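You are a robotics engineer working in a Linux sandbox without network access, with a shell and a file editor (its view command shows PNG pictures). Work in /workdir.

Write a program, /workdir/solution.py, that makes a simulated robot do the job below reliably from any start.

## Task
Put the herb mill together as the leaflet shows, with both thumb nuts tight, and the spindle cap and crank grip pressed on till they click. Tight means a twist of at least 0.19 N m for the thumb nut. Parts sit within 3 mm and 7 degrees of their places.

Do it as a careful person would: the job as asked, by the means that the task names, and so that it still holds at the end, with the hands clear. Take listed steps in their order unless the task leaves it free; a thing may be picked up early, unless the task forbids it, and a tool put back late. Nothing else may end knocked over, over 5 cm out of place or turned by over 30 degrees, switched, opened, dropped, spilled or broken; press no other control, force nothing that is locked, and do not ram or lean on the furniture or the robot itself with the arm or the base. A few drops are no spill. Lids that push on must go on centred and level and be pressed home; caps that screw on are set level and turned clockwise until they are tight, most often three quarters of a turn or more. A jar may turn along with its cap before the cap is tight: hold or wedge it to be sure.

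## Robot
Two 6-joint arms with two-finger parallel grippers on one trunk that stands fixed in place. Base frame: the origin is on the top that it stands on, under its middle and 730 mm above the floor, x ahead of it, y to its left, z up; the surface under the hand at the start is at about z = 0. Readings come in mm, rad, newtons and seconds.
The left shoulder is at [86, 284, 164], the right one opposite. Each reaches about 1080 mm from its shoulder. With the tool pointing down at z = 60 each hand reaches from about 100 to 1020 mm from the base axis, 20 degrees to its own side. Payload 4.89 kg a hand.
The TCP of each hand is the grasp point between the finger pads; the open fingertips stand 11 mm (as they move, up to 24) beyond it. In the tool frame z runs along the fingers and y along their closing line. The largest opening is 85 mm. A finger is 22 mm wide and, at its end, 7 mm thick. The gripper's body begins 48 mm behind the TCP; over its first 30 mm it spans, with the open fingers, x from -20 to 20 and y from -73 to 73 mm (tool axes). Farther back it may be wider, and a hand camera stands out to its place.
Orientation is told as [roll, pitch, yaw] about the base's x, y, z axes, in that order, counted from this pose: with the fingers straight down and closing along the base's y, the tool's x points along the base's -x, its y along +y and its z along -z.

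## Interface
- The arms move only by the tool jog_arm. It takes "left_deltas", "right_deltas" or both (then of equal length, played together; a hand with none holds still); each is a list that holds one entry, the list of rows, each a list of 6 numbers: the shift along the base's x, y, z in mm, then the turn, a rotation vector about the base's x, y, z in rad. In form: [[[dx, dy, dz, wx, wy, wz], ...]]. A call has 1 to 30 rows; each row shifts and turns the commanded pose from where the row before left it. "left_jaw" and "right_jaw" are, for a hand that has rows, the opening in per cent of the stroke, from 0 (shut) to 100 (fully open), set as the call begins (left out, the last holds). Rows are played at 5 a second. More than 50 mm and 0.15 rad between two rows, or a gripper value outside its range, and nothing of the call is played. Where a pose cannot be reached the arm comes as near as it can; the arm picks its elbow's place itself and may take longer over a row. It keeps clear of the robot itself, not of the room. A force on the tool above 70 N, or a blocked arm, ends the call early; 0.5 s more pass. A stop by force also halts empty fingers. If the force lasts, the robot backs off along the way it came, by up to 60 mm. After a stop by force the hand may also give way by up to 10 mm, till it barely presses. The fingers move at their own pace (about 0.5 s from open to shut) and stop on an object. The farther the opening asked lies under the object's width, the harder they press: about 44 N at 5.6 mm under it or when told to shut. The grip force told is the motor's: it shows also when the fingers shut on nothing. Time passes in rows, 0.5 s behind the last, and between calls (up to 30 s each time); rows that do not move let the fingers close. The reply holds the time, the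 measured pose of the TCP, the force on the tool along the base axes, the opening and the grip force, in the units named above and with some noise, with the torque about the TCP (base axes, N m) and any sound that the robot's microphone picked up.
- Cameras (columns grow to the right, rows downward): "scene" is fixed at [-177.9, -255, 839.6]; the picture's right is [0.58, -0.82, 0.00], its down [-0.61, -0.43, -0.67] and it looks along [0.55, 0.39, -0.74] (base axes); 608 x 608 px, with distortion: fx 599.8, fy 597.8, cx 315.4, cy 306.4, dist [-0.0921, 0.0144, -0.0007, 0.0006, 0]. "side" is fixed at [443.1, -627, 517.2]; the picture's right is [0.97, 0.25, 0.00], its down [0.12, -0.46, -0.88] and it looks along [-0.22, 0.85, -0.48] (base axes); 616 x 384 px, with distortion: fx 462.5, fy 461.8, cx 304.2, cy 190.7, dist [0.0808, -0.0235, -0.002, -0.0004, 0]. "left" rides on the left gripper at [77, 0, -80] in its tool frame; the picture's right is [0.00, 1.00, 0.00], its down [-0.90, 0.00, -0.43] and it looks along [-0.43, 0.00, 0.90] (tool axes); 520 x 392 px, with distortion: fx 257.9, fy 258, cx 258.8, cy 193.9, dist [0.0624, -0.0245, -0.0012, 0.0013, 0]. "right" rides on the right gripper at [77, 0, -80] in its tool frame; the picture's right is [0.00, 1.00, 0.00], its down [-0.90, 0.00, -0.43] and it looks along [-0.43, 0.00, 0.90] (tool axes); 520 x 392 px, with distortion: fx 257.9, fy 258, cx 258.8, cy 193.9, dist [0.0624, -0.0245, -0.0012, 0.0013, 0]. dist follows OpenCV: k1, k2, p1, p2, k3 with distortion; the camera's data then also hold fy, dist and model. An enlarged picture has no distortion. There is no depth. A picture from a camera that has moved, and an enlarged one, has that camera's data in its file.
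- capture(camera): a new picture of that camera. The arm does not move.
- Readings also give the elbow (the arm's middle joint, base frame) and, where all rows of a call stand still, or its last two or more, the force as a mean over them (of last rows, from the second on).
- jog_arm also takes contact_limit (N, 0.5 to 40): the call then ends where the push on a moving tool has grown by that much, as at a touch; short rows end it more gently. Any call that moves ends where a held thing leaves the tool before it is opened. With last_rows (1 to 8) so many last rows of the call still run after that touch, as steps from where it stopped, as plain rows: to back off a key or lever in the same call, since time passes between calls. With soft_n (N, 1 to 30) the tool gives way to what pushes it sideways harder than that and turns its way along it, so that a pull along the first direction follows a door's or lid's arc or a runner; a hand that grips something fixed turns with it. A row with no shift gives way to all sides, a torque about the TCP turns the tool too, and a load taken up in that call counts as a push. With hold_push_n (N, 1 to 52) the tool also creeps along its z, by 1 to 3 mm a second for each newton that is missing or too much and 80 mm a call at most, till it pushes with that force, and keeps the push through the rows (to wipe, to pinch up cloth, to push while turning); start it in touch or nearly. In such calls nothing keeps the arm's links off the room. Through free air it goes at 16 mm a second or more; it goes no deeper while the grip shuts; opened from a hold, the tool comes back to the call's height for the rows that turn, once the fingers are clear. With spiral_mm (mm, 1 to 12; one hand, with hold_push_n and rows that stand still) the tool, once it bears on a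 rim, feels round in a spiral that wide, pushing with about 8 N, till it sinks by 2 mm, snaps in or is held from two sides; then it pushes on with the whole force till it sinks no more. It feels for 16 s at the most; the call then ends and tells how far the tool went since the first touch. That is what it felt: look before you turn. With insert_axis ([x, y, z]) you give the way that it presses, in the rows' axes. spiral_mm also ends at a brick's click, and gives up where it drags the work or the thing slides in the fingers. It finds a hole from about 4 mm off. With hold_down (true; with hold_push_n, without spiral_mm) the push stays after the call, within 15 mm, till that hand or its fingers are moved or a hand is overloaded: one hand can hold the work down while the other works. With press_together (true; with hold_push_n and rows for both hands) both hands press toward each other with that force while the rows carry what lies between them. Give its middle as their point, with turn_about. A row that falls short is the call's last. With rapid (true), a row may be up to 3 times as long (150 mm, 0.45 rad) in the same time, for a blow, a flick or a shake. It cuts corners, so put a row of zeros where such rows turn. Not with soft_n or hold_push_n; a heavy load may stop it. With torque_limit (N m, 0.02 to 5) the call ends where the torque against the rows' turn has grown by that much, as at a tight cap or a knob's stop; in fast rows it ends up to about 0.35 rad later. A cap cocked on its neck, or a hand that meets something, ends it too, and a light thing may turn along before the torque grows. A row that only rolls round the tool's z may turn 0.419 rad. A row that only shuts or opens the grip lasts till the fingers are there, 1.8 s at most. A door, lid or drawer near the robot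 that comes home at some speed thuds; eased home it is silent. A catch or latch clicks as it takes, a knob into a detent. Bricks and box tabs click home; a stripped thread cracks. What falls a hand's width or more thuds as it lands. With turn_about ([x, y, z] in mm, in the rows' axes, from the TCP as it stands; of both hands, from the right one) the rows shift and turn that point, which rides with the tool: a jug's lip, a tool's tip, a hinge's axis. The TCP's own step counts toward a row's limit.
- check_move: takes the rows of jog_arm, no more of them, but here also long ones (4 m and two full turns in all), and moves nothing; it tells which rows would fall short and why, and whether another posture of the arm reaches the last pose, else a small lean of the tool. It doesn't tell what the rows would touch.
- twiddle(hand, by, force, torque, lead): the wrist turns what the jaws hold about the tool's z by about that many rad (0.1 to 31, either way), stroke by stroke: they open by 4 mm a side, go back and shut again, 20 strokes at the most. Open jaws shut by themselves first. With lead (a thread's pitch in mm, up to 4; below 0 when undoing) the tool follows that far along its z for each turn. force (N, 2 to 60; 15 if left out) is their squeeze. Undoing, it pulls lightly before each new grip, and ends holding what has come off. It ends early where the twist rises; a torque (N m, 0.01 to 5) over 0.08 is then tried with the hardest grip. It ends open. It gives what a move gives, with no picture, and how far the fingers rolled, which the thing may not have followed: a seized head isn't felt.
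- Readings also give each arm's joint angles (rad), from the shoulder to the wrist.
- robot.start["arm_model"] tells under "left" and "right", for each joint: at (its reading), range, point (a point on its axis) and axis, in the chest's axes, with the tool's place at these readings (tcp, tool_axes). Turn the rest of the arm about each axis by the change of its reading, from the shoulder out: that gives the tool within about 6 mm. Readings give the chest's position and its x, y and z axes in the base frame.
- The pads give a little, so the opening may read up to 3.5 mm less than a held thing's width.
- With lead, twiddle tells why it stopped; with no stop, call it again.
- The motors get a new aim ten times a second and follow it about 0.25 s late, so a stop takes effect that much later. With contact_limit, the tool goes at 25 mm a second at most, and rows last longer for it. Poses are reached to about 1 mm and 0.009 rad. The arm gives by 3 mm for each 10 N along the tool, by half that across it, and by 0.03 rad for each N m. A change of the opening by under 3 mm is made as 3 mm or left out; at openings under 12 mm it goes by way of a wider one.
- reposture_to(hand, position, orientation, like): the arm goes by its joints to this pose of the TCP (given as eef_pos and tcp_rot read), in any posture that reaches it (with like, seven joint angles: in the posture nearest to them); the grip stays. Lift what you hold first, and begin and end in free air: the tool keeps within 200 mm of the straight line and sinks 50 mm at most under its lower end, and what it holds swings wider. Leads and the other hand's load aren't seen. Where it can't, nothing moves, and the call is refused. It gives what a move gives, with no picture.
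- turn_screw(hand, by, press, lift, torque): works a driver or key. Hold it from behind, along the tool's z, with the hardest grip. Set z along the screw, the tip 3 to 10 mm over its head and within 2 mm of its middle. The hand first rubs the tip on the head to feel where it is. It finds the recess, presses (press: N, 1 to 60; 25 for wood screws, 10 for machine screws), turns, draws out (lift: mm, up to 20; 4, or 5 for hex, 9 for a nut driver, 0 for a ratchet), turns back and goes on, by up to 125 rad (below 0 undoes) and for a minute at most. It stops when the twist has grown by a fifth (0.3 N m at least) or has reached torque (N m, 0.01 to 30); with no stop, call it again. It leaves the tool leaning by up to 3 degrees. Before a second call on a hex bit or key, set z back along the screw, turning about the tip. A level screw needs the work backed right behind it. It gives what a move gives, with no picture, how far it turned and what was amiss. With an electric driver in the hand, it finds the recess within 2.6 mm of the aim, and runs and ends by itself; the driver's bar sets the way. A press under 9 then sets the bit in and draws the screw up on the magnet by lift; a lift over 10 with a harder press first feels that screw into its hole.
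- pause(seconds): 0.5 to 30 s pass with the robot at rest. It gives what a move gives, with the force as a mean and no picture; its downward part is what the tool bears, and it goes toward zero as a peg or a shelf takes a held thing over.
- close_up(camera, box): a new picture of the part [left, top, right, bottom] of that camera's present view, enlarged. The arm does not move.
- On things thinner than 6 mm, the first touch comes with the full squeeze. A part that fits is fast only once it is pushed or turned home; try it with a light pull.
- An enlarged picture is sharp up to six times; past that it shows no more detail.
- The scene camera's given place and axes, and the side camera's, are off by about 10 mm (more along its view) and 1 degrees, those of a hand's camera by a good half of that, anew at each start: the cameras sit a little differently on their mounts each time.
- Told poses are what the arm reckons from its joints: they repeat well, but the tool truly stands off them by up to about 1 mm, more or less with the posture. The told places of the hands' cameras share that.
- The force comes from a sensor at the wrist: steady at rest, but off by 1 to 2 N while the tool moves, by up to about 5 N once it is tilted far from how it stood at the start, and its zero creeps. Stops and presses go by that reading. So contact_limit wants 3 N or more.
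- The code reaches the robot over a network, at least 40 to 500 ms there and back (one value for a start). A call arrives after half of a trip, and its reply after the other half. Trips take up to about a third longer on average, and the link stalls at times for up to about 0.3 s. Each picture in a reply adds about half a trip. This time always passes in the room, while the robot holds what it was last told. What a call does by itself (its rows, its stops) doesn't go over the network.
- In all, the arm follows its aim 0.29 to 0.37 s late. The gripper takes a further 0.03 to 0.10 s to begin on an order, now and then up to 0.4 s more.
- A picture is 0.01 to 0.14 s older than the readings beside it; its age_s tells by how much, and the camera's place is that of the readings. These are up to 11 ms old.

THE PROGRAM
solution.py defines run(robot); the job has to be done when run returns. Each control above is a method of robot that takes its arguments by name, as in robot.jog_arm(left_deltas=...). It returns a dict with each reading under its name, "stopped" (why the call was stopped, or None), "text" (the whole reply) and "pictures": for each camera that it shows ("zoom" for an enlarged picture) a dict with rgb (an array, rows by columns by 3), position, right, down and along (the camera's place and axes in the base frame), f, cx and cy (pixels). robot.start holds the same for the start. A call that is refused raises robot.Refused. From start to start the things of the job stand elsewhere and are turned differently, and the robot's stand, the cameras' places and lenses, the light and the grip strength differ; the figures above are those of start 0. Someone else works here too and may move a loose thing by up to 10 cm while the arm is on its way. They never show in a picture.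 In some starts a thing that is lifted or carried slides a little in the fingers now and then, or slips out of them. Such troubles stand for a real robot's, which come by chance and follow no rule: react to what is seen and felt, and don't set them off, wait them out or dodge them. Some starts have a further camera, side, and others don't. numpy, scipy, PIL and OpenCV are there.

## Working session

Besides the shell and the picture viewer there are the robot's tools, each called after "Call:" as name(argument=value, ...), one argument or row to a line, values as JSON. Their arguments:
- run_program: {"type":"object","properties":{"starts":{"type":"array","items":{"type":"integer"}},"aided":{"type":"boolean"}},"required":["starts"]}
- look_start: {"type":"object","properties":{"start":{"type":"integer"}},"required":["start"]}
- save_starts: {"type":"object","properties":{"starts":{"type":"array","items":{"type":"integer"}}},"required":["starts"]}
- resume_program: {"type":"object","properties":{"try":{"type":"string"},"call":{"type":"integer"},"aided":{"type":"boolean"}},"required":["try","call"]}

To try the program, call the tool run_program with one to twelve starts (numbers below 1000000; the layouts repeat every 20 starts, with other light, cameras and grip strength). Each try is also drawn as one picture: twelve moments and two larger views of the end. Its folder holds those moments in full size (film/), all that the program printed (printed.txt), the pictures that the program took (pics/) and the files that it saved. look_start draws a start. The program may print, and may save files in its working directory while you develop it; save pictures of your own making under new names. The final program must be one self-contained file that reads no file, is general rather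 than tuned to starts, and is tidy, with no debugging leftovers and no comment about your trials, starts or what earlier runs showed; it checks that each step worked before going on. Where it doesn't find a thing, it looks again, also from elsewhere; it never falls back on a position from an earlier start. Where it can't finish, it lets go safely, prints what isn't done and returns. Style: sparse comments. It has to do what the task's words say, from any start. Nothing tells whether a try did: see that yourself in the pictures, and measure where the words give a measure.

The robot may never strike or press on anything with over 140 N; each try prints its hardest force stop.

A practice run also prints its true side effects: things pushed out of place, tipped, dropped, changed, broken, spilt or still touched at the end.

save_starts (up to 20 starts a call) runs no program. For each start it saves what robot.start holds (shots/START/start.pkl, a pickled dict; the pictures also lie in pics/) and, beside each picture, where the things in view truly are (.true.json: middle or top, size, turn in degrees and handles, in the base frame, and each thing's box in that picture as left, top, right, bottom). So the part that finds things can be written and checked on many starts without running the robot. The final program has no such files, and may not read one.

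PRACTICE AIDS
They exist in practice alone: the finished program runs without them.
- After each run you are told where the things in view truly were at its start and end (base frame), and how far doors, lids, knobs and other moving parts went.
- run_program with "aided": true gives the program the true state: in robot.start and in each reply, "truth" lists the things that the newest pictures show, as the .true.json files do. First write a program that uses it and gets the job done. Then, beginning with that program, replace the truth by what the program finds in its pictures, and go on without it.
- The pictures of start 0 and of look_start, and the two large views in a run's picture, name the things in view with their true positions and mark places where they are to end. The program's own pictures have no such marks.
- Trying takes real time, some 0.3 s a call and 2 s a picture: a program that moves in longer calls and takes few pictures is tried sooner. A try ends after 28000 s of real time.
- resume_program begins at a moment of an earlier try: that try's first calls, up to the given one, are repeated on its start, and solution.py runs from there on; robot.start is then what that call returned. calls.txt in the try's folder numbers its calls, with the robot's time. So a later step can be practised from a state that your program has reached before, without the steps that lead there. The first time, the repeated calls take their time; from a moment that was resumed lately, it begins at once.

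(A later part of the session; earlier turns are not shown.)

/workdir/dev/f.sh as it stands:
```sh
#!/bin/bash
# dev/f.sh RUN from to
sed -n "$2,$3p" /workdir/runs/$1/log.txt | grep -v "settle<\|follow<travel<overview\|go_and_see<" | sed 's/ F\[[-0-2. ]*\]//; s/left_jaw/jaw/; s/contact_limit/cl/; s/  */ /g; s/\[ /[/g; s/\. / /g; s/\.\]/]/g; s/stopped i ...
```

Call:
run_program(
  starts=[120,121,122,123,124,125,126,127,128,129],
)

```text
start 120: the program ran to its end; ended at 1011 s after 590 calls; force stops 0; side effects: none; picture: runs/048_start120/film.png
truly, at the start (base frame, mm): mill housing middle [415.0, 122.0, 52.0], turned 97.0 degrees; catch drawer middle [384.0, 435.0, 19.0], turned -140.0 degrees; spindle middle [361.0, 318.0, 59.0], turned -70.0 degrees; burr spring middle [189.0, 124.0, 6.0], turned -82.0 degrees; cone burr middle [192.0, 310.0, 10.0], turned -35.0 degrees; ring burr middle [286.0, 198.0, 15.0], turned -81.0 degrees; hopper middle [459.0, -94.0, 21.0], turned -87.0 degrees; crank middle [254.0, -58.0, 10.0], turned -81.0 degrees; thumb nut middle [222.0, 39.0, 11.0], turned -29.0 degrees; thumb nut middle [327.0, -8.0, 11.0], turned 119.0 degrees; spindle cap middle [184.0, -60.0, 8.0], turned 179.0 degrees; crank grip middle [243.0, -139.0, 16.0], turned 57.0 degrees; leaflet middle [613.0, 169.0, 133.0], turned -91.0 degrees; spindle stand middle [361.0, 318.0, 15.0], turned -70.0 degrees; cornflower tea packet middle [460.0, -222.0, 10.0], turned -90.0 degrees; marigold tea packet middle [360.0, -222.0, 10.0], turned -90.0 degrees
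truly, at the end (base frame, mm): mill housing middle [368.0, 89.0, 52.0], turned 96.0 degrees; catch drawer middle [373.0, 90.0, 29.0], turned 96.0 degrees; spindle middle [356.0, 89.0, 103.0], turned -83.0 degrees; cone burr middle [356.0, 88.0, 88.0], turned -43.0 degrees; ring burr middle [356.0, 88.0, 75.0], turned -73.0 degrees; hopper middle [356.0, 88.0, 111.0], turned -84.0 degrees; crank middle [351.0, 123.0, 144.0], turned 97.0 degrees; thumb nut middle [349.0, 150.0, 105.0], turned -43.0 degrees; thumb nut middle [362.0, 26.0, 105.0], turned 74.0 degrees; spindle cap middle [356.0, 90.0, 156.0], turned -174.0 degrees; crank grip middle [347.0, 160.0, 153.0], turned 63.0 degrees; cream mailer back wall middle [413.0, -490.0, 2.0], turned to -0.0 degrees (shut 90.0, open 0.0); cream mailer middle [327.0, -490.0, 2.0], turned -90.0 degrees; cream mailer lid middle [496.0, -490.0, 2.0], turned to -0.0 degrees (shut 90.0, open 0.0); cream mailer left back ear middle [411.0, -375.0, 2.0], turned to 0.0 degrees (shut 90.0, open 0.0); cream mailer right back ear middle [411.0, -605.0, 2.0], turned to 0.0 degrees (shut 90.0, open 0.0)
truly, parts that move: cream mailer back wall turns from 90 (shut) to 0 (open) degrees: -0 at the start, -0 to -0 on the way, -0 at the end; cream mailer lid turns from 90 (shut) to 0 (open) degrees: -0 at the start, -0 to -0 on the way, -0 at the end; cream mailer left back ear turns from 90 (shut) to 0 (open) degrees: 0 at the start, 0 to 0 on the way, 0 at the end; cream mailer left inner wall turns from 90 (shut) to 0 (open) degrees: 0 at the start, 0 to 0 on the way, 0 at the end; cream mailer left wall top turns from 90 (shut) to 0 (open) degrees: 0 at the start, 0 to 0 on the way, 0 at the end; cream mailer right back ear turns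 from 90 (shut) to 0 (open) degrees: 0 at the start, 0 to 0 on the way, 0 at the end
The nut took a twist of 0.31 N m.
The nut took a twist of 0.33 N m.
The herb mill is together.

start 121: the program ran to its end; ended at 1187 s after 812 calls; force stops 0; side effects: none; picture: runs/048_start121/film.png
truly, at the start (base frame, mm): mill housing middle [403.0, 105.0, 52.0], turned -153.0 degrees; catch drawer middle [363.0, 389.0, 19.0], turned -97.0 degrees; spindle middle [427.0, 273.0, 59.0], turned -111.0 degrees; burr spring middle [199.0, 96.0, 6.0], turned 28.0 degrees; cone burr middle [484.0, 371.0, 10.0], turned 135.0 degrees; ring burr middle [148.0, 287.0, 15.0], turned -17.0 degrees; hopper middle [342.0, -85.0, 21.0], turned 145.0 degrees; crank middle [189.0, 19.0, 10.0], turned 101.0 degrees; thumb nut middle [361.0, -190.0, 11.0], turned 9.0 degrees; thumb nut middle [133.0, 15.0, 11.0], turned 131.0 degrees; spindle cap middle [483.0, -103.0, 8.0], turned 54.0 degrees; crank grip middle [566.0, -166.0, 16.0], turned -122.0 degrees; spindle stand middle [427.0, 273.0, 15.0], turned -111.0 degrees; leaflet middle [625.0, 81.0, 133.0], turned -92.0 degrees; cornflower tea packet middle [460.0, -272.0, 10.0], turned -90.0 degrees; marigold tea packet middle [360.0, -272.0, 10.0], turned -90.0 degrees
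truly, at the end (base frame, mm): mill housing middle [403.0, 105.0, 52.0], turned -153.0 degrees; catch drawer middle [401.0, 110.0, 29.0], turned -153.0 degrees; spindle middle [409.0, 94.0, 103.0], turned -152.0 degrees; burr spring middle [408.0, 94.0, 72.0], turned 18.0 degrees; cone burr middle [409.0, 94.0, 88.0], turned 127.0 degrees; ring burr middle [409.0, 94.0, 75.0], turned -24.0 degrees; hopper middle [409.0, 95.0, 111.0], turned -153.0 degrees; crank middle [378.0, 79.0, 144.0], turned -152.0 degrees; thumb nut middle [354.0, 66.0, 105.0], turned 26.0 degrees; thumb nut middle [464.0, 123.0, 105.0], turned 104.0 degrees; spindle cap middle [409.0, 94.0, 156.0], turned 35.0 degrees; crank grip middle [346.0, 62.0, 154.0], turned -165.0 degrees; cream mailer left back ear middle [411.0, -425.0, 2.0], turned to 0.0 degrees (shut 90.0, open 0.0); cream mailer back wall middle [413.0, -540.0, 2.0], turned to -0.0 degrees (shut 90.0, open 0.0); cream mailer middle [327.0, -540.0, 2.0], turned -90.0 degrees; cream mailer left outer wall middle [327.0, -417.0, 2.0], turned to -0.0 degrees (shut 90.0, open 0.0)
truly, parts that move: cream mailer left back ear turns from 90 (shut) to 0 (open) degrees: 0 at the start, 0 to 0 on the way, 0 at the end; cream mailer back wall turns from 90 (shut) to 0 (open) degrees: -0 at the start, -0 to -0 on the way, -0 at the end; cream mailer left outer wall turns from 90 (shut) to 0 (open) degrees: -0 at the start, -0 to -0 on the way, -0 at the end; cream mailer left inner wall turns from 90 (shut) to 0 (open) degrees: 0 at the start, 0 to 0 on the way, 0 at the end; cream mailer left lid wing turns from 90 (shut) to 0 (open) degrees: 0 at the start, 0 to 0 on the way, 0 at the end
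The nut took a twist of 0.30 N m.
The nut took a twist of 0.31 N m.
Trying again: the cap is no longer where it was
The herb mill is together.

start 122: the program ran to its end; ended at 1057 s after 661 calls; force stops 0; side effects: none; picture: runs/048_start122/film.png
truly, at the start (base frame, mm): mill housing middle [274.0, 108.0, 52.0], turned 27.0 degrees; catch drawer middle [311.0, 356.0, 19.0], turned -116.0 degrees; spindle middle [428.0, 149.0, 59.0], turned -101.0 degrees; burr spring middle [479.0, 423.0, 6.0], turned -150.0 degrees; cone burr middle [294.0, -55.0, 10.0], turned 125.0 degrees; ring burr middle [386.0, 257.0, 15.0], turned 75.0 degrees; hopper middle [443.0, -77.0, 21.0], turned 92.0 degrees; crank middle [154.0, -112.0, 10.0], turned 85.0 degrees; thumb nut middle [312.0, 245.0, 11.0], turned 164.0 degrees; thumb nut middle [378.0, -96.0, 11.0], turned -107.0 degrees; spindle cap middle [103.0, -31.0, 8.0], turned -46.0 degrees; crank grip middle [458.0, 38.0, 16.0], turned -54.0 degrees; leaflet middle [628.0, 100.0, 133.0], turned -90.0 degrees; spindle stand middle [428.0, 149.0, 15.0], turned -101.0 degrees; cornflower tea packet middle [460.0, -272.0, 10.0], turned -90.0 degrees; marigold tea packet middle [360.0, -272.0, 10.0], turned -90.0 degrees
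truly, at the end (base frame, mm): mill housing middle [299.0, 75.0, 52.0], turned 34.0 degrees; catch drawer middle [302.0, 71.0, 29.0], turned 34.0 degrees; spindle middle [292.0, 85.0, 103.0], turned -55.0 degrees; burr spring middle [291.0, 85.0, 72.0], turned -138.0 degrees; cone burr middle [292.0, 85.0, 88.0], turned 135.0 degrees; ring burr middle [291.0, 85.0, 75.0], turned 77.0 degrees; hopper middle [292.0, 86.0, 111.0], turned 34.0 degrees; crank middle [321.0, 106.0, 143.0], turned 35.0 degrees; thumb nut middle [343.0, 120.0, 105.0], turned 131.0 degrees; thumb nut middle [240.0, 50.0, 105.0], turned -142.0 degrees; spindle cap middle [293.0, 86.0, 156.0], turned -86.0 degrees; crank grip middle [351.0, 126.0, 153.0], turned -54.0 degrees; cream mailer left back ear middle [411.0, -425.0, 2.0], turned to 0.0 degrees (shut 90.0, open 0.0); cream mailer back wall middle [412.0, -540.0, 2.0], turned to -0.0 degrees (shut 90.0, open 0.0); cream mailer middle [327.0, -540.0, 2.0], turned -90.0 degrees; cream mailer left outer wall middle [327.0, -418.0, 2.0], turned to -0.0 degrees (shut 90.0, open 0.0)
truly, parts that move: cream mailer left back ear turns from 90 (shut) to 0 (open) degrees: 0 at the start, 0 to 0 on the way, 0 at the end; cream mailer back wall turns from 90 (shut) to 0 (open) degrees: -0 at the start, -0 to -0 on the way, -0 at the end; cream mailer left outer wall turns from 90 (shut) to 0 (open) degrees: -0 at the start, -0 to -0 on the way, -0 at the end; cream mailer left inner wall turns from 90 (shut) to 0 (open) degrees: 0 at the start, 0 to 0 on the way, 0 at the end
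The nut took a twist of 0.33 N m.
The nut took a twist of 0.40 N m.
Trying again: the grip is no longer where it was
The herb mill is together.

start 123: the program ran to its end; ended at 1096 s after 669 calls; force stops 0; side effects: none; picture: runs/048_start123/film.png
truly, at the start (base frame, mm): mill housing middle [223.0, 192.0, 52.0], turned -113.0 degrees; catch drawer middle [218.0, 417.0, 19.0], turned -151.0 degrees; spindle middle [375.0, 211.0, 59.0], turned -59.0 degrees; burr spring middle [134.0, 64.0, 6.0], turned 173.0 degrees; cone burr middle [54.0, 283.0, 10.0], turned -97.0 degrees; ring burr middle [371.0, 322.0, 15.0], turned 95.0 degrees; hopper middle [352.0, -139.0, 21.0], turned -86.0 degrees; crank middle [271.0, -71.0, 10.0], turned 64.0 degrees; thumb nut middle [201.0, 7.0, 11.0], turned 23.0 degrees; thumb nut middle [78.0, 82.0, 11.0], turned 19.0 degrees; spindle cap middle [252.0, -146.0, 8.0], turned -156.0 degrees; crank grip middle [131.0, -117.0, 16.0], turned 121.0 degrees; leaflet middle [534.0, 115.0, 133.0], turned -90.0 degrees; spindle stand middle [375.0, 211.0, 15.0], turned -59.0 degrees; cornflower tea packet middle [360.0, -272.0, 10.0], turned -90.0 degrees
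truly, at the end (base frame, mm): mill housing middle [316.0, 63.0, 52.0], turned -121.0 degrees; catch drawer middle [312.0, 66.0, 29.0], turned -121.0 degrees; spindle middle [327.0, 56.0, 103.0], turned -30.0 degrees; burr spring middle [326.0, 56.0, 72.0], turned -173.0 degrees; cone burr middle [327.0, 56.0, 88.0], turned 40.0 degrees; ring burr middle [327.0, 56.0, 75.0], turned 92.0 degrees; hopper middle [327.0, 57.0, 111.0], turned -120.0 degrees; crank middle [309.0, 26.0, 144.0], turned -120.0 degrees; thumb nut middle [358.0, 110.0, 105.0], turned 3.0 degrees; thumb nut middle [295.0, 3.0, 105.0], turned 56.0 degrees; spindle cap middle [326.0, 56.0, 156.0], turned -157.0 degrees; crank grip middle [291.0, -5.0, 153.0], turned 122.0 degrees; leaflet middle [581.0, -540.0, 148.0], turned -90.0 degrees; cream mailer left lid wing middle [397.0, -437.0, 2.0], turned to 0.0 degrees (shut 90.0, open 0.0); cream mailer lid middle [396.0, -540.0, 2.0], turned to -0.0 degrees (shut 90.0, open 0.0); cream mailer left back ear middle [311.0, -425.0, 2.0], turned to 0.0 degrees (shut 90.0, open 0.0)
truly, parts that move: cream mailer left inner wall turns from 90 (shut) to 0 (open) degrees: 0 at the start, 0 to 0 on the way, 0 at the end; cream mailer left lid wing turns from 90 (shut) to 0 (open) degrees: 0 at the start, 0 to 0 on the way, 0 at the end; cream mailer lid turns from 90 (shut) to 0 (open) degrees: -0 at the start, -0 to -0 on the way, -0 at the end; cream mailer left back ear turns from 90 (shut) to 0 (open) degrees: 0 at the start, 0 to 0 on the way, 0 at the end
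Trying again: the drawer slipped out of the fingers
Trying again: the spring slipped out of the fingers
The nut took a twist of 0.33 N m.
The nut took a twist of 0.36 N m.
The herb mill is together.

start 124: the program ran to its end; ended at 1150 s after 723 calls; force stops 0; side effects: none; picture: runs/048_start124/film.png
truly, at the start (base frame, mm): mill housing middle [370.0, 254.0, 52.0], turned 90.0 degrees; catch drawer middle [194.0, 344.0, 19.0], turned 171.0 degrees; spindle middle [376.0, 433.0, 59.0], turned -110.0 degrees; burr spring middle [275.0, 370.0, 6.0], turned -177.0 degrees; cone burr middle [199.0, 536.0, 10.0], turned -130.0 degrees; ring burr middle [452.0, 550.0, 15.0], turned -79.0 degrees; hopper middle [370.0, -7.0, 21.0], turned -96.0 degrees; crank middle [31.0, 114.0, 10.0], turned 31.0 degrees; thumb nut middle [235.0, 217.0, 11.0], turned 178.0 degrees; thumb nut middle [480.0, 14.0, 11.0], turned -175.0 degrees; spindle cap middle [320.0, 138.0, 8.0], turned -114.0 degrees; crank grip middle [76.0, 192.0, 16.0], turned -105.0 degrees; cornflower tea packet middle [410.0, -122.0, 10.0], turned -90.0 degrees; marigold tea packet middle [310.0, -122.0, 10.0], turned -90.0 degrees; leaflet middle [577.0, 288.0, 133.0], turned -88.0 degrees; cream mailer left inner wall middle [277.0, -203.0, 2.0], turned to 0.0 degrees (shut 90.0, open 0.0)
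truly, at the end (base frame, mm): mill housing middle [321.0, 201.0, 52.0], turned 97.0 degrees; catch drawer middle [326.0, 201.0, 29.0], turned 97.0 degrees; spindle middle [309.0, 200.0, 103.0], turned -80.0 degrees; burr spring middle [309.0, 199.0, 72.0], turned -166.0 degrees; cone burr middle [309.0, 199.0, 88.0], turned -163.0 degrees; ring burr middle [308.0, 199.0, 75.0], turned -65.0 degrees; hopper middle [309.0, 199.0, 111.0], turned -83.0 degrees; crank middle [303.0, 234.0, 144.0], turned 100.0 degrees; thumb nut middle [301.0, 261.0, 105.0], turned -167.0 degrees; thumb nut middle [316.0, 137.0, 105.0], turned 167.0 degrees; spindle cap middle [309.0, 201.0, 156.0], turned -107.0 degrees; crank grip middle [297.0, 270.0, 153.0], turned -57.0 degrees; cream mailer right back ear middle [361.0, -505.0, 2.0], turned to 0.0 degrees (shut 90.0, open 0.0); cream mailer right lid wing middle [447.0, -493.0, 2.0], turned to 0.0 degrees (shut 90.0, open 0.0); cream mailer back wall middle [363.0, -390.0, 2.0], turned to -0.0 degrees (shut 90.0, open 0.0); cream mailer lid middle [446.0, -390.0, 2.0], turned to -0.0 degrees (shut 90.0, open 0.0)
truly, parts that move: cream mailer left inner wall turns from 90 (shut) to 0 (open) degrees: 0 at the start, 0 to 0 on the way, 0 at the end; cream mailer back wall turns from 90 (shut) to 0 (open) degrees: -0 at the start, -0 to -0 on the way, -0 at the end; cream mailer lid turns from 90 (shut) to 0 (open) degrees: -0 at the start, -0 to -0 on the way, -0 at the end; cream mailer left wall top turns from 90 (shut) to 0 (open) degrees: 0 at the start, 0 to 0 on the way, 0 at the end; cream mailer left lid wing turns from 90 (shut) to 0 (open) degrees: 0 at the start, 0 to 0 on the way, 0 at the end; cream mailer left back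 ear turns from 90 (shut) to 0 (open) degrees: 0 at the start, 0 to 0 on the way, 0 at the end; cream mailer right back ear turns from 90 (shut) to 0 (open) degrees: 0 at the start, 0 to 0 on the way, 0 at the end; cream mailer right lid wing turns from 90 (shut) to 0 (open) degrees: 0 at the start, 0 to 0 on the way, 0 at the end
The nut took a twist of 0.32 N m.
The nut took a twist of 0.31 N m.
The herb mill is together.

start 125: the program ran to its end; ended at 1061 s after 626 calls; force stops 0; side effects: none; picture: runs/048_start125/film.png
truly, at the start (base frame, mm): mill housing middle [378.0, 100.0, 52.0], turned -90.0 degrees; catch drawer middle [142.0, 242.0, 19.0], turned -144.0 degrees; spindle middle [453.0, 248.0, 59.0], turned -82.0 degrees; burr spring middle [344.0, 233.0, 6.0], turned -52.0 degrees; cone burr middle [190.0, 99.0, 10.0], turned 39.0 degrees; ring burr middle [368.0, 294.0, 15.0], turned 40.0 degrees; hopper middle [411.0, -81.0, 21.0], turned 91.0 degrees; crank middle [204.0, -63.0, 10.0], turned -41.0 degrees; thumb nut middle [331.0, -209.0, 11.0], turned 149.0 degrees; thumb nut middle [229.0, 185.0, 11.0], turned 87.0 degrees; spindle cap middle [303.0, -27.0, 8.0], turned 68.0 degrees; crank grip middle [226.0, 43.0, 16.0], turned -145.0 degrees; leaflet middle [623.0, 39.0, 133.0], turned -88.0 degrees; spindle stand middle [453.0, 248.0, 15.0], turned -82.0 degrees; cornflower tea packet middle [460.0, -272.0, 10.0], turned -90.0 degrees; marigold tea packet middle [360.0, -272.0, 10.0], turned -90.0 degrees
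truly, at the end (base frame, mm): mill housing middle [378.0, 99.0, 52.0], turned -90.0 degrees; catch drawer middle [372.0, 99.0, 29.0], turned -90.0 degrees; spindle middle [391.0, 99.0, 103.0], turned -89.0 degrees; burr spring middle [390.0, 99.0, 72.0], turned -52.0 degrees; cone burr middle [391.0, 99.0, 88.0], turned 41.0 degrees; ring burr middle [391.0, 99.0, 75.0], turned 40.0 degrees; hopper middle [391.0, 99.0, 111.0], turned 90.0 degrees; crank middle [392.0, 63.0, 143.0], turned -89.0 degrees; thumb nut middle [390.0, 37.0, 105.0], turned 126.0 degrees; thumb nut middle [391.0, 161.0, 105.0], turned 14.0 degrees; spindle cap middle [392.0, 97.0, 156.0], turned 68.0 degrees; crank grip middle [392.0, 27.0, 152.0], turned -142.0 degrees; cream mailer left back ear middle [411.0, -425.0, 2.0], turned to 0.0 degrees (shut 90.0, open 0.0); cream mailer back wall middle [412.0, -540.0, 2.0], turned to -0.0 degrees (shut 90.0, open 0.0); cream mailer middle [327.0, -540.0, 2.0], turned -90.0 degrees; cream mailer left outer wall middle [327.0, -418.0, 2.0], turned to -0.0 degrees (shut 90.0, open 0.0)
truly, parts that move: cream mailer left back ear turns from 90 (shut) to 0 (open) degrees: 0 at the start, 0 to 0 on the way, 0 at the end; cream mailer back wall turns from 90 (shut) to 0 (open) degrees: -0 at the start, -0 to -0 on the way, -0 at the end; cream mailer left outer wall turns from 90 (shut) to 0 (open) degrees: -0 at the start, -0 to -0 on the way, -0 at the end; cream mailer left inner wall turns from 90 (shut) to 0 (open) degrees: 0 at the start, 0 to 0 on the way, 0 at the end
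The nut took a twist of 0.34 N m.
The nut took a twist of 0.32 N m.
The herb mill is together.

start 126: the program ran to its end; ended at 1350 s after 1013 calls; force stops 0; side effects: none; picture: runs/048_start126/film.png
truly, at the start (base frame, mm): mill housing middle [343.0, 179.0, 52.0], turned -94.0 degrees; catch drawer middle [387.0, 441.0, 19.0], turned 18.0 degrees; spindle middle [364.0, 327.0, 59.0], turned -62.0 degrees; burr spring middle [233.0, 117.0, 6.0], turned -133.0 degrees; cone burr middle [236.0, 213.0, 10.0], turned 178.0 degrees; ring burr middle [130.0, 154.0, 15.0], turned 84.0 degrees; hopper middle [409.0, -2.0, 21.0], turned -88.0 degrees; crank middle [132.0, -25.0, 10.0], turned -116.0 degrees; thumb nut middle [463.0, 187.0, 11.0], turned 20.0 degrees; thumb nut middle [204.0, -3.0, 11.0], turned -53.0 degrees; spindle cap middle [255.0, 14.0, 8.0], turned 52.0 degrees; crank grip middle [501.0, -159.0, 16.0], turned 109.0 degrees; leaflet middle [619.0, 168.0, 133.0], turned -87.0 degrees; spindle stand middle [364.0, 327.0, 15.0], turned -62.0 degrees; cornflower tea packet middle [460.0, -222.0, 10.0], turned -90.0 degrees; marigold tea packet middle [360.0, -222.0, 10.0], turned -90.0 degrees
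truly, at the end (base frame, mm): mill housing middle [343.0, 179.0, 52.0], turned -94.0 degrees; catch drawer middle [338.0, 179.0, 29.0], turned -94.0 degrees; spindle middle [355.0, 178.0, 103.0], turned -94.0 degrees; burr spring middle [356.0, 178.0, 72.0], turned -145.0 degrees; cone burr middle [355.0, 178.0, 88.0], turned -174.0 degrees; ring burr middle [356.0, 178.0, 75.0], turned 125.0 degrees; hopper middle [355.0, 178.0, 111.0], turned -94.0 degrees; crank middle [352.0, 143.0, 144.0], turned -94.0 degrees; thumb nut middle [360.0, 240.0, 105.0], turned -19.0 degrees; thumb nut middle [351.0, 116.0, 105.0], turned -112.0 degrees; spindle cap middle [410.0, -40.0, 10.0], turned 160.0 degrees; crank grip middle [350.0, 107.0, 153.0], turned 101.0 degrees; cornflower tea packet middle [460.0, -222.0, 10.0], turned -90.0 degrees; cream mailer back wall middle [412.0, -490.0, 2.0], turned to -0.0 degrees (shut 90.0, open 0.0); cream mailer middle [327.0, -490.0, 2.0], turned -90.0 degrees; cream mailer left back ear middle [411.0, -375.0, 2.0], turned to 0.0 degrees (shut 90.0, open 0.0)
truly, parts that move: cream mailer back wall turns from 90 (shut) to 0 (open) degrees: -0 at the start, -0 to -0 on the way, -0 at the end; cream mailer left back ear turns from 90 (shut) to 0 (open) degrees: 0 at the start, 0 to 0 on the way, 0 at the end; cream mailer lid turns from 90 (shut) to 0 (open) degrees: -0 at the start, -0 to -0 on the way, -0 at the end; cream mailer left outer wall turns from 90 (shut) to 0 (open) degrees: -0 at the start, -0 to -0 on the way, -0 at the end; cream mailer left lid wing turns from 90 (shut) to 0 (open) degrees: 0 at the start, 0 to 0 on the way, 0 at the end; cream mailer left inner wall turns from 90 (shut) to 0 (open) degrees: 0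 at the start, 0 to 0 on the way, 0 at the end; cream mailer left wall top turns from 90 (shut) to 0 (open) degrees: 0 at the start, 0 to 0 on the way, 0 at the end
The nut took a twist of 0.37 N m.
The nut took a twist of 0.32 N m.
Trying again: the cap slipped out of the fingers
Stopped while fitting the cap: the cap is nowhere to be seen. Not done: fitting the cap, pointing the crank

start 127: the program ran to its end; ended at 1116 s after 588 calls; force stops 0; side effects: none; picture: runs/048_start127/film.png
truly, at the start (base frame, mm): mill housing middle [340.0, 87.0, 52.0], turned -97.0 degrees; catch drawer middle [174.0, 140.0, 19.0], turned -30.0 degrees; spindle middle [435.0, 302.0, 59.0], turned -89.0 degrees; burr spring middle [280.0, 371.0, 6.0], turned 118.0 degrees; cone burr middle [91.0, 281.0, 10.0], turned -80.0 degrees; ring burr middle [401.0, 421.0, 15.0], turned -35.0 degrees; hopper middle [440.0, -138.0, 21.0], turned 76.0 degrees; crank middle [266.0, -85.0, 10.0], turned 55.0 degrees; thumb nut middle [351.0, -87.0, 11.0], turned -117.0 degrees; thumb nut middle [259.0, -174.0, 11.0], turned 51.0 degrees; spindle cap middle [169.0, -24.0, 8.0], turned 33.0 degrees; crank grip middle [341.0, -139.0, 16.0], turned 83.0 degrees; leaflet middle [631.0, 146.0, 133.0], turned -89.0 degrees; spindle stand middle [435.0, 302.0, 15.0], turned -89.0 degrees; cornflower tea packet middle [460.0, -272.0, 10.0], turned -90.0 degrees; marigold tea packet middle [360.0, -272.0, 10.0], turned -90.0 degrees
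truly, at the end (base frame, mm): mill housing middle [340.0, 87.0, 52.0], turned -98.0 degrees; catch drawer middle [335.0, 88.0, 29.0], turned -98.0 degrees; spindle middle [352.0, 85.0, 103.0], turned -98.0 degrees; burr spring middle [353.0, 84.0, 72.0], turned 114.0 degrees; cone burr middle [353.0, 85.0, 88.0], turned -27.0 degrees; ring burr middle [352.0, 85.0, 75.0], turned -41.0 degrees; hopper middle [352.0, 85.0, 111.0], turned 82.0 degrees; crank middle [347.0, 50.0, 144.0], turned -98.0 degrees; thumb nut middle [344.0, 24.0, 105.0], turned -147.0 degrees; thumb nut middle [361.0, 147.0, 105.0], turned 31.0 degrees; spindle cap middle [352.0, 84.0, 156.0], turned 41.0 degrees; crank grip middle [342.0, 14.0, 153.0], turned 87.0 degrees; cream mailer left back ear middle [411.0, -425.0, 2.0], turned to 0.0 degrees (shut 90.0, open 0.0); cream mailer back wall middle [413.0, -540.0, 2.0], turned to -0.0 degrees (shut 90.0, open 0.0); cream mailer middle [327.0, -540.0, 2.0], turned -90.0 degrees; cream mailer left outer wall middle [327.0, -417.0, 2.0], turned to -0.0 degrees (shut 90.0, open 0.0)
truly, parts that move: cream mailer left back ear turns from 90 (shut) to 0 (open) degrees: 0 at the start, 0 to 0 on the way, 0 at the end; cream mailer back wall turns from 90 (shut) to 0 (open) degrees: -0 at the start, -0 to -0 on the way, -0 at the end; cream mailer left lid wing turns from 90 (shut) to 0 (open) degrees: 0 at the start, 0 to 0 on the way, 0 at the end; cream mailer lid turns from 90 (shut) to 0 (open) degrees: -0 at the start, -0 to -0 on the way, -0 at the end; cream mailer left outer wall turns from 90 (shut) to 0 (open) degrees: -0 at the start, -0 to -0 on the way, -0 at the end
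The nut took a twist of 0.32 N m.
The nut took a twist of 0.36 N m.
The herb mill is together.

start 128: the program ran to its end; ended at 1192 s after 620 calls; force stops 0; side effects: none; picture: runs/048_start128/film.png
truly, at the start (base frame, mm): mill housing middle [399.0, 31.0, 52.0], turned -87.0 degrees; catch drawer middle [251.0, 283.0, 19.0], turned 86.0 degrees; spindle middle [340.0, 163.0, 59.0], turned -94.0 degrees; burr spring middle [338.0, 270.0, 6.0], turned 172.0 degrees; cone burr middle [244.0, -15.0, 10.0], turned 118.0 degrees; ring burr middle [505.0, 387.0, 15.0], turned -178.0 degrees; hopper middle [566.0, -193.0, 21.0], turned -178.0 degrees; crank middle [168.0, 111.0, 10.0], turned 111.0 degrees; thumb nut middle [443.0, -110.0, 11.0], turned 15.0 degrees; thumb nut middle [258.0, 50.0, 11.0], turned -168.0 degrees; spindle cap middle [166.0, -41.0, 8.0], turned 33.0 degrees; crank grip middle [276.0, -132.0, 16.0], turned 81.0 degrees; cornflower tea packet middle [460.0, -272.0, 10.0], turned -90.0 degrees; leaflet middle [615.0, 121.0, 133.0], turned -95.0 degrees; marigold tea packet middle [360.0, -272.0, 10.0], turned -90.0 degrees; spindle stand middle [340.0, 163.0, 15.0], turned -94.0 degrees
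truly, at the end (base frame, mm): mill housing middle [398.0, 31.0, 52.0], turned -87.0 degrees; catch drawer middle [393.0, 30.0, 29.0], turned -87.0 degrees; spindle middle [411.0, 31.0, 103.0], turned -87.0 degrees; burr spring middle [412.0, 32.0, 72.0], turned 170.0 degrees; cone burr middle [411.0, 32.0, 88.0], turned -137.0 degrees; ring burr middle [411.0, 31.0, 75.0], turned -174.0 degrees; hopper middle [411.0, 32.0, 111.0], turned 93.0 degrees; crank middle [413.0, -3.0, 144.0], turned -87.0 degrees; thumb nut middle [408.0, 94.0, 105.0], turned -2.0 degrees; thumb nut middle [414.0, -30.0, 105.0], turned -49.0 degrees; spindle cap middle [411.0, 31.0, 156.0], turned 37.0 degrees; crank grip middle [415.0, -40.0, 153.0], turned 85.0 degrees; cream mailer left back ear middle [411.0, -425.0, 2.0], turned to 0.0 degrees (shut 90.0, open 0.0); cream mailer back wall middle [412.0, -540.0, 2.0], turned to -0.0 degrees (shut 90.0, open 0.0); leaflet middle [615.0, 121.0, 133.0], turned -95.0 degrees; cream mailer middle [327.0, -540.0, 2.0], turned -90.0 degrees
truly, parts that move: cream mailer left back ear turns from 90 (shut) to 0 (open) degrees: 0 at the start, 0 to 0 on the way, 0 at the end; cream mailer back wall turns from 90 (shut) to 0 (open) degrees: -0 at the start, -0 to -0 on the way, -0 at the end; cream mailer left outer wall turns from 90 (shut) to 0 (open) degrees: -0 at the start, -0 to -0 on the way, -0 at the end; cream mailer left inner wall turns from 90 (shut) to 0 (open) degrees: 0 at the start, 0 to 0 on the way, 0 at the end; cream mailer left lid wing turns from 90 (shut) to 0 (open) degrees: 0 at the start, 0 to 0 on the way, 0 at the end
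The nut took a twist of 0.32 N m.
The nut took a twist of 0.32 N m.
The herb mill is together.

start 129: the program ran to its end; ended at 976 s after 612 calls; force stops 0; side effects: none; picture: runs/048_start129/film.png
truly, at the start (base frame, mm): mill housing middle [413.0, 74.0, 52.0], turned 157.0 degrees; catch drawer middle [212.0, 394.0, 19.0], turned -45.0 degrees; spindle middle [359.0, 292.0, 59.0], turned -125.0 degrees; burr spring middle [180.0, 221.0, 6.0], turned 178.0 degrees; cone burr middle [251.0, 191.0, 10.0], turned -168.0 degrees; ring burr middle [500.0, 427.0, 15.0], turned -87.0 degrees; hopper middle [567.0, -183.0, 21.0], turned -14.0 degrees; crank middle [154.0, -155.0, 10.0], turned -160.0 degrees; thumb nut middle [371.0, -121.0, 11.0], turned 66.0 degrees; thumb nut middle [295.0, -196.0, 11.0], turned 13.0 degrees; spindle cap middle [380.0, -60.0, 8.0], turned -149.0 degrees; crank grip middle [238.0, 59.0, 16.0], turned -17.0 degrees; leaflet middle [633.0, 120.0, 133.0], turned -90.0 degrees; cornflower tea packet middle [460.0, -272.0, 10.0], turned -90.0 degrees; marigold tea packet middle [360.0, -272.0, 10.0], turned -90.0 degrees; cream mailer left lid wing middle [497.0, -437.0, 2.0], turned to 0.0 degrees (shut 90.0, open 0.0)
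truly, at the end (base frame, mm): mill housing middle [413.0, 74.0, 52.0], turned 157.0 degrees; catch drawer middle [416.0, 79.0, 29.0], turned 157.0 degrees; spindle middle [408.0, 63.0, 103.0], turned -112.0 degrees; cone burr middle [409.0, 63.0, 88.0], turned -162.0 degrees; ring burr middle [409.0, 62.0, 75.0], turned -78.0 degrees; hopper middle [409.0, 62.0, 111.0], turned -23.0 degrees; crank middle [377.0, 76.0, 144.0], turned 158.0 degrees; thumb nut middle [466.0, 39.0, 105.0], turned 48.0 degrees; thumb nut middle [351.0, 86.0, 105.0], turned 14.0 degrees; spindle cap middle [408.0, 63.0, 156.0], turned -141.0 degrees; crank grip middle [343.0, 89.0, 154.0], turned -23.0 degrees; cream mailer left back ear middle [411.0, -425.0, 2.0], turned to 0.0 degrees (shut 90.0, open 0.0); cream mailer back wall middle [412.0, -540.0, 2.0], turned to -0.0 degrees (shut 90.0, open 0.0); cream mailer middle [327.0, -540.0, 2.0], turned -90.0 degrees; cream mailer left outer wall middle [327.0, -418.0, 2.0], turned to -0.0 degrees (shut 90.0, open 0.0); cream mailer left wall top middle [327.0, -385.0, 2.0], turned to 0.0 degrees (shut 90.0, open 0.0)
truly, parts that move: cream mailer left lid wing turns from 90 (shut) to 0 (open) degrees: 0 at the start, 0 to 0 on the way, 0 at the end; cream mailer left back ear turns from 90 (shut) to 0 (open) degrees: 0 at the start, 0 to 0 on the way, 0 at the end; cream mailer back wall turns from 90 (shut) to 0 (open) degrees: -0 at the start, -0 to -0 on the way, -0 at the end; cream mailer left outer wall turns from 90 (shut) to 0 (open) degrees: -0 at the start, -0 to -0 on the way, -0 at the end; cream mailer left inner wall turns from 90 (shut) to 0 (open) degrees: 0 at the start, 0 to 0 on the way, 0 at the end; cream mailer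 left wall top turns from 90 (shut) to 0 (open) degrees: 0 at the start, 0 to 0 on the way, 0 at the end
The nut took a twist of 0.33 N m.
The nut took a twist of 0.32 N m.
The herb mill is together.
```

```bash
cd /workdir && n=$(grep -n "== press_on cap" runs/048_start126/log.txt | head -1 | cut -d: -f1); dev/f.sh 048_start126 $n $((n+400)) 200 | grep -v "follow<travel<go_and" | head -70
```

```text
== press_on cap
 fit175 inspect<see cap q0.85 d[-0 -0.4 0 0 0 0 ] at [254.6 13.9 0 ] yaw 0.0
#663 t1023 follow<take<lift l [254.6 13.8 50.9] [0 0 15] w36.7 g0 jaw=42.4 
 fit176 take<lift cap q0.82 d[0.5 -0.1 0 0 0 0 ] at [255.1 13.8 0 ] yaw 0.0
#665 t1025 take<lift<fetch l [254.5 13.9 28.5] [0 0 15] w36.7 g0 cl=7 
#666 t1026 set_opening<take<lift l [254.5 13.9 28.4] [0 0 15] w19.6 g40 jaw=0 
#667 t1028 rise<lift<fetch l [254.8 13.7 68 ] [0 0 15] w19.6 g39 
 fit177 check_hold<lift cap q0.16 d[-0.4 -0.2 -0 0 0 0 ] at [254.5 13.6 39.6] yaw 0.0
 fit178 check_hold<lift cap q0.22 d[2.6 1 16.9 1.1 -4.1 0 ] at [257.5 14.8 48.5] yaw 0.0
== set_down 
#670 t1029 follow<travel<set_down l [256.5 15 66.6] [0 0 15] w0.0 g32  the held thing left the tool; the commanded pose is now the measured one
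!! set_down: the cap slipped out of the fingers
!! press_on: the cap slipped out of the fingers
#671 t1030 rise<back_off<fit l [256.5 15 66.6] [0 0 15] w0.0 g33 
== press_on cap
#674 t1036 overview<search<find l [249.5 -24.2 201 ] [-0 25 -90] w85.1 g0 
 candidates cap fit179 0.32@332,-78 0.22@67,-15 0.18@68,21 0.11@419,129
 fit180 fallen cap 0.09@338,-78,t90,y101 0.09@335,-78,t90,y112 0.08@328,-77,t0,y0 0.07@341,-73,t90,y-140
 fit181 inspect<identify nut q0.06 d[-1.9 0.2 0 0 0 0 ] at [334.7 -70.8 0 ] yaw 0.0
 fit182 inspect<identify cone q0.03 d[-3.1 0.3 0 0 0 5.2] at [333.5 -70.8 0 ] yaw 5.2
 fit183 fallen cap 0.11@82,-23,t90,y176 0.10@73,-13,t90,y-87 0.09@78,-1,t90,y-112 0.08@73,-7,t180,y0
 fit184 inspect<identify nut q0.16 d[-0.9 -2.7 0 0 0 0 ] at [73.7 -24.9 0 ] yaw 0.0
== sweep 
 candidates cap fit185 0.58@498,101 0.29@61,22 0.17@728,-52 0.15@666,-77
 candidates cap fit186 0.58@498,101 0.29@61,22 0.17@728,-52 0.15@666,-77
 fit187 fallen cap 0.77@497,103,t180,y0 0.35@497,103,t0,y0 0.19@503,102,t90,y166 0.18@498,108,t90,y-92
 fit188 inspect<identify nut q0.17 d[2.9 0.4 0 0 0 0 ] at [500.3 103.4 0 ] yaw 0.0
 fit189 inspect<identify cone q0.16 d[-0.1 -0 0 0 0 -3.4] at [497.2 103 0 ] yaw -3.4
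 fit190 fallen cap 0.76@498,103,t180,y0 0.31@498,103,t0,y0 0.18@503,102,t90,y173 0.18@501,99,t90,y133
== stand_up cap
#780 t1125 follow<take<stand_up l [497.6 103.3 52.1] [-0 -0 0] w36.1 g0 jaw=42.4 
 fit191 take<stand_up cap q0.85 d[-0 -0 0 0 0 0] at [497.6 103 15 ] yaw 0.0
#782 t1127 take<stand_up<find l [498 103.2 26.3] [-0 -0 -0] w36.1 g0 cl=7 
#786 t1132 set_opening<take<stand_up l [498 103.3 25.8] [-0 -0 -0] w19.9 g40 jaw=0 
#787 t1133 rise<stand_up<find l [497.2 103.5 50.9] [-0 -0 -0] w19.9 g40 
== set_down 
#789 t1138 follow<travel<set_down l [409.9 19.9 58 ] [-0 -0 -0] w19.9 g39 
#790 t1142 set_down<stand_up<find l [410 19.9 25.8] [-0 -0 -0] w19.9 g40 cl=4  TOUCH
#791 t1143 set_opening<let_go<set_down l [410 19.9 25.8] [-0 -0 -0] w31.9 g0 jaw=37.5 
#792 t1144 rise<set_down<stand_up l [410 19.8 55.9] [-0 -0 -0] w31.9 g0 
 fit192 fallen cap 0.97@410,20,t180,y0 0.41@409,20,t0,y0 0.24@405,23,t90,y-37 0.24@404,20,t90,y3
== stand_up cap
#798 t1153 follow<take<stand_up l [404.9 10.5 49.5] [-0 -35 60] w36.1 g0 F[3 -2 -2] jaw=42.4 
 fit193 take<stand_up cap q0.75 d[-0.3 0.2 0 0 0 0 ] at [409.9 20.1 15 ] yaw 0.0
#800 t1154 take<stand_up<find l [405.1 10.3 24.8] [-0 -35 60] w36.1 g1 F[2 -1 4] cl=7 
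#804 t1160 set_opening<take<stand_up l [404.6 9.7 25.9] [0 -35 60] w19.3 g37 F[0 -1 8] jaw=0 
#805 t1161 rise<stand_up<find l [404.2 10.8 48.1] [0 -35 60] w19.3 g36 
== set_down 
#807 t1168 follow<travel<set_down l [419.1 -25.1 52.7] [0 55 60] w19.3 g36 F[-5 3 2] 
#808 t1171 set_down<stand_up<find l [419 -25.5 23 ] [0 55 60] w19.3 g36 F[-5 3 4] cl=4  TOUCH
#809 t1172 set_opening<let_go<set_down l [419 -25.5 22.9] [0 55 60] w31.1 g0 F[-5 3 3] jaw=36.8 
#810 t1174 rise<set_down<stand_up l [419.1 -25.5 52.8] [0 55 60] w31.1 g0 F[-6 3 2] 
 fit194 fallen cap 0.38@414,-33,t90,y-118 0.32@409,-43,t90,y62 0.30@410,-41,t0,y0 0.23@411,-41,t180,y0
#817 t1185 overview<search<find l [404.4 -82.2 198.9] [0 25 -90] w85.1 g0 
 candidates cap fit195 0.58@412,-38 0.16@312,-215 0.16@312,-225 0.15@434,-41
 fit196 fallen cap 0.45@414,-33,t90,y-120 0.36@408,-43,t90,y58 0.21@410,-40,t0,y0 0.19@410,-40,t180,y0
 fit197 inspect<identify nut q0.14 d[-2.3 1.8 0 0 0 0 ] at [408.2 -37.5 0 ] yaw 0.0
 fit198 inspect<identify cone q0.10 d[1.1 -1 0 0 0 -16.4] at [411.6 -40.3 0 ] yaw -16.4
 fit199 fallen cap 0.37@415,-33,t90,y-120 0.34@409,-43,t90,y60 0.20@410,-40,t0,y0 0.18@412,-39,t180,y0
== sweep 
 candidates cap fit200 0.48@411,-40 0.17@361,-260 0.15@651,-266 0.15@666,-77
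 candidates cap fit201 0.48@411,-40 0.17@361,-260 0.15@651,-266 0.15@666,-77
 fit202 fallen cap 0.35@415,-33,t90,y-119 0.31@409,-43,t90,y58 0.23@410,-41,t0,y0 0.18@412,-38,t180,y0
 fit203 inspect<identify nut q0.14 d[-2.5 1.6 0 0 0 0 ] at [408.4 -37.8 0 ] yaw 0.0
 fit204 inspect<identify cone q0.10 d[-1.5 0.4 0 0 0 -15.1] at [409.5 -38.9 0 ] yaw -15.1
== sweep 
 candidates cap fit205 0.40@411,-38 0.22@648,-224 0.17@656,-251 0.15@727,-265
 candidates cap fit206 0.40@411,-38 0.22@648,-224 0.17@656,-251 0.15@727,-265
 fit207 fallen cap 0.36@408,-43,t90,y60 0.36@414,-33,t90,y-120 0.22@410,-40,t0,y0 0.20@416,-41,t90,y146
 fit208 inspect<identify nut q0.14 d[-0.1 1.8 0 0 0 0 ] at [412.1 -34.9 0 ] yaw 0.0
```

```bash
cd /workdir && cat src/f_survey.py; cat dev/fits.py
```

```text
# ---------------------------------------------------------------- finding things

SYMMETRY = {"housing": 360, "stand": 90, "spindle": 90, "drawer": 360, "hopper": 180, "crank": 360, "packet": 180,
            "cone": 30}


class Look(NamedTuple):
    rim: float      # height of the clearest rim
    period: int     # turn after which that rim repeats; 0 if it is round
    count: int
    sure: float     # match that leaves no doubt in a view of the whole table
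    least: float    # match that a close view must reach
    falls: tuple = ()  # tilts at which it may come to rest after a fall


LOOKS = {
    "housing": Look(66, 180, 1, 0.55, 0.5),
    "hopper": Look(42, 180, 1, 0.55, 0.5),
    "ring": Look(30, 0, 1, 0.7, 0.55, (90,)),
    "crank": Look(11.9, 0, 1, 0.74, 0.55),
    "drawer": Look(31, 180, 1, 0.71, 0.55),
    "stand": Look(30, 90, 1, 0.69, 0.5),
    "packet": Look(20, 180, 3, 0.86, 0.86),
    "nut": Look(22, 0, 2, 0.74, 0.45, (90, 180)),
    "cone": Look(20, 0, 1, 0.72, 0.5, (90, 120, 180)),
    "cap": Look(12, 0, 1, 0.76, 0.5, (90, 180)),
    "spring": Look(10.5, 0, 1, 0.8, 0.45, (90,)),
    "grip": Look(29, 0, 1, 0.65, 0.4, (90, 76)),
    "spindle": Look(4, 180, 1, 1.0, 0.7, (90,)),
}


def is_convincing(thing, quality):
    return quality > LOOKS[thing.kind].least * (1 if thing.upright else 0.8)


def overhead(view, height, low, high):
    """The picture as a map (1 mm a pixel) of the level plane at that height, and where the map is valid."""
    lens = np.array([[view.focal, 0, view.centre[0]], [0, view.focal, view.centre[1]], [0, 0, 1]])
    warp = lens @ (inv(view.pose) @ shift(*low, height))[:3, [0, 1, 3]]
    size, flags = tuple(np.subtract(high, low).astype(int)), cv2.INTER_LINEAR | cv2.WARP_INVERSE_MAP
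    return (cv2.warpPerspective(view.image, warp, size, flags=flags, borderMode=cv2.BORDER_REPLICATE),
            cv2.warpPerspective(view.clear, warp, size, flags=flags) > 0.9)


def table_ends(view):
    """How far the wooden top is seen to reach, ahead and to the left."""
    image, valid = overhead(view, 0.0, (0, 0), (1000, 1000))
    warmth = np.clip(100 * np.log((image[..., 0] + 6) / (image[..., 2] + 6)) + 50, 0, 255).astype(np.uint8)
    level = cv2.threshold(warmth[valid], 0, 255, cv2.THRESH_OTSU)[0]
    wood = cv2.morphologyEx((valid & (warmth > level)).astype(np.uint8), cv2.MORPH_OPEN, np.ones((17, 17)))
    _, labels, sizes, _ = cv2.connectedComponentsWithStats(wood)
    ys, xs = np.nonzero(labels == 1 + np.argmax(sizes[1:, cv2.CC_STAT_AREA]))
    return float(np.sort(xs)[-400]), float(np.sort(ys)[-1000])


def find_leaflet(views, far_wall):
    shape = leaflet_shape()
    fits = [locate(shape, views, flat(far_wall - 200, y), [70, 90, 0, 0, 0, 10], [70, 90, 8, 0, 1, 10])
            for y in (-80, 80, 240)]
    pose, quality = max(fits, key=lambda fit: fit[1])
    return flat(*pose[:2, 3], yaw_of(pose)), quality


def edge_map(views, height, low, high):
    """The views' edges laid on one level plane; only edges at that height coincide."""
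    sums = np.zeros((*np.subtract(high, low).astype(int)[::-1], 3), np.float32)
    for view in views:
        image, valid = overhead(view, height, low, high)
        x, y, width, depth = cv2.boundingRect(valid.astype(np.uint8))
        part = np.s_[y:y + depth, x:x + width]
        if min(width, depth) > 3:
            sums[part] += np.dstack([edge_field(image[part], view.grain)[0], valid[part]]) * valid[part][..., None]
    return cv2.GaussianBlur(sums[..., :2] / np.maximum(sums[..., 2:], 1), (0, 0), 0.8)


def template(kind):
    """The edges that show best from above, about their middle, and the thing's pose that goes with them."""
    height, period, shape = *LOOKS[kind][:2], SHAPES[kind]
    if kind == "spindle":
        sides = Shape().line((-54, -4, 4), (54, -4, 4)).line((-54, 4, 4), (54, 4, 4))
        return sides.points, sides.tangents, shape.grounded(turn(90, EY))
    if not period:
        shape = turned([], [(radius, z) for radius, z, x in shape.rims if not x], 1.2)
    rim = np.abs(shape.points[:, 2] - height) < 0.25
    points = shape.points[rim]
    rest = shift(*-np.round((points.min(0) + points.max(0))[:2] / 2))
    return apply(rest, points), shape.tangents[rim], rest


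def sightings(kind, views, low, high):
    """Places and poses at which this kind of thing seems to show, the likeliest first."""
    height, period, points, tangents, rest = *LOOKS[kind][:2], *template(kind)
    cell = 2 if period else 1
    field = cv2.resize(edge_map(views, height, low, high), None, fx=1 / cell, fy=1 / cell, interpolation=cv2.INTER_AREA)
    half, best, yaws = int(norm(points[:, :2]).max() / cell) + 2, 0.0, 0
    for yaw in range(0, period or 1, 4):
        at, along = np.rint(apply(turn(yaw), points) / cell).astype(int) + half, apply(turn(yaw), tangents)
        kernel = np.zeros((2, 2 * half + 1, 2 * half + 1), np.float32)
        kernel[:, at[:, 1], at[:, 0]] = along[:, 1] ** 2 - along[:, 0] ** 2, -2 * along[:, 0] * along[:, 1]
        score = sum(cv2.filter2D(field[..., k], -1, kernel[k], borderType=cv2.BORDER_CONSTANT) for k in (0, 1))
        best, yaws = np.maximum(best, score), np.where(score > best, yaw, yaws)
    rows, columns = np.nonzero((best > 0) & (best >= cv2.dilate(best, np.ones((15, 15)))))
    for index in np.argsort(-best[rows, columns])[:300]:
        place, yaw = np.add(low, (cell * columns[index], cell * rows[index])), yaws[rows[index], columns[index]]
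        yield place, [flat(*place, yaw + more) @ rest for more in range(0, SYMMETRY.get(kind, 1), 180)]


def candidates(kind, views, low, high, is_free):
    """Fits (pose, quality) of the kind in free places of the table, the best first."""
    fits, spans = [], [6, 6, 0, 0, 0, 4] if LOOKS[kind].period else [3, 3, 0, 0, 0, min(SYMMETRY.get(kind, 0) / 2, 100)]
    for place, guesses in sightings(kind, views, low, high):
        near = [view for view in views if view.inside(view.pixels((*place, 10)), -120)]
        if near and is_free(place):
            fits.append(max((locate(SHAPES[kind], near, pose, spans) for pose in guesses), key=lambda fit: fit[1]))
        if len(fits) == LOOKS[kind].count + 3:
            break
    return sorted(fits, key=lambda fit: -fit[1])


def fallen_fits(thing, view):
    """Fits of the thing where it is, in each of the ways in which it can come to rest."""
    place, fits, kind = thing.middle[:2], [], thing.kind
    ahead = np.degrees(np.arctan2(thing.pose[1, 2], thing.pose[0, 2]))
    headings = ahead + (np.arange(-75, 90, 30) if kind in ("spring", "ring") else np.arange(0, 360, 30))
    for tilt in (0,) * (kind != "spindle") + LOOKS[kind].falls:
        for yaw in headings if tilt % 180 else (0,):
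            guess = flat(*place, yaw) @ thing.shape.grounded(turn(tilt, EY)) if tilt else flat(*place)
            shape, swing = seen_as(kind, guess), 15 * (tilt % 180 > 0 or kind == "cone")
            pose, quality = locate(shape, [view], guess, [8, 8, 0, 0, 0, swing], axes=flat(*place))
            in_sight = len(view.edges(shape, pose)[0]) / len(shape.outline(apply(inv(pose), view.pose[:3, 3]))[0])
            fits.append((pose, quality * min(in_sight + 0.15, 1)))
    return fits


"""python3 dev/fits.py RUN ncols scale idx... : fitted outlines of logged fits"""
from lib import *
def fits(run): return pickle.load(open(run+'/fits.pkl','rb'))
def unpack(p):
    bl=[(P,SHAPES[k] if isinstance(k,str) else fingers_shape(2*(abs(k)-3.7))) for P,k in p['blockers']]
    return View(dict(p,rgb=cv2.imdecode(p['jpg'],1)),p['pose'],bl)
if __name__=='__main__':
    S=fits(sys.argv[1]);ims=[];lab=[]
    for a in sys.argv[4:]:
        raw=a.endswith('r');s=S[int(a.rstrip('r'))]
        for p in s['views']: ims.append(overlay(unpack(p),[] if raw else [(SHAPES[s['kind']],s['pose'])]));lab.append(a+' '+s['tag'])
    mont(ims,int(sys.argv[2]),'/workdir/v/m.png',lab,float(sys.argv[3]))
```

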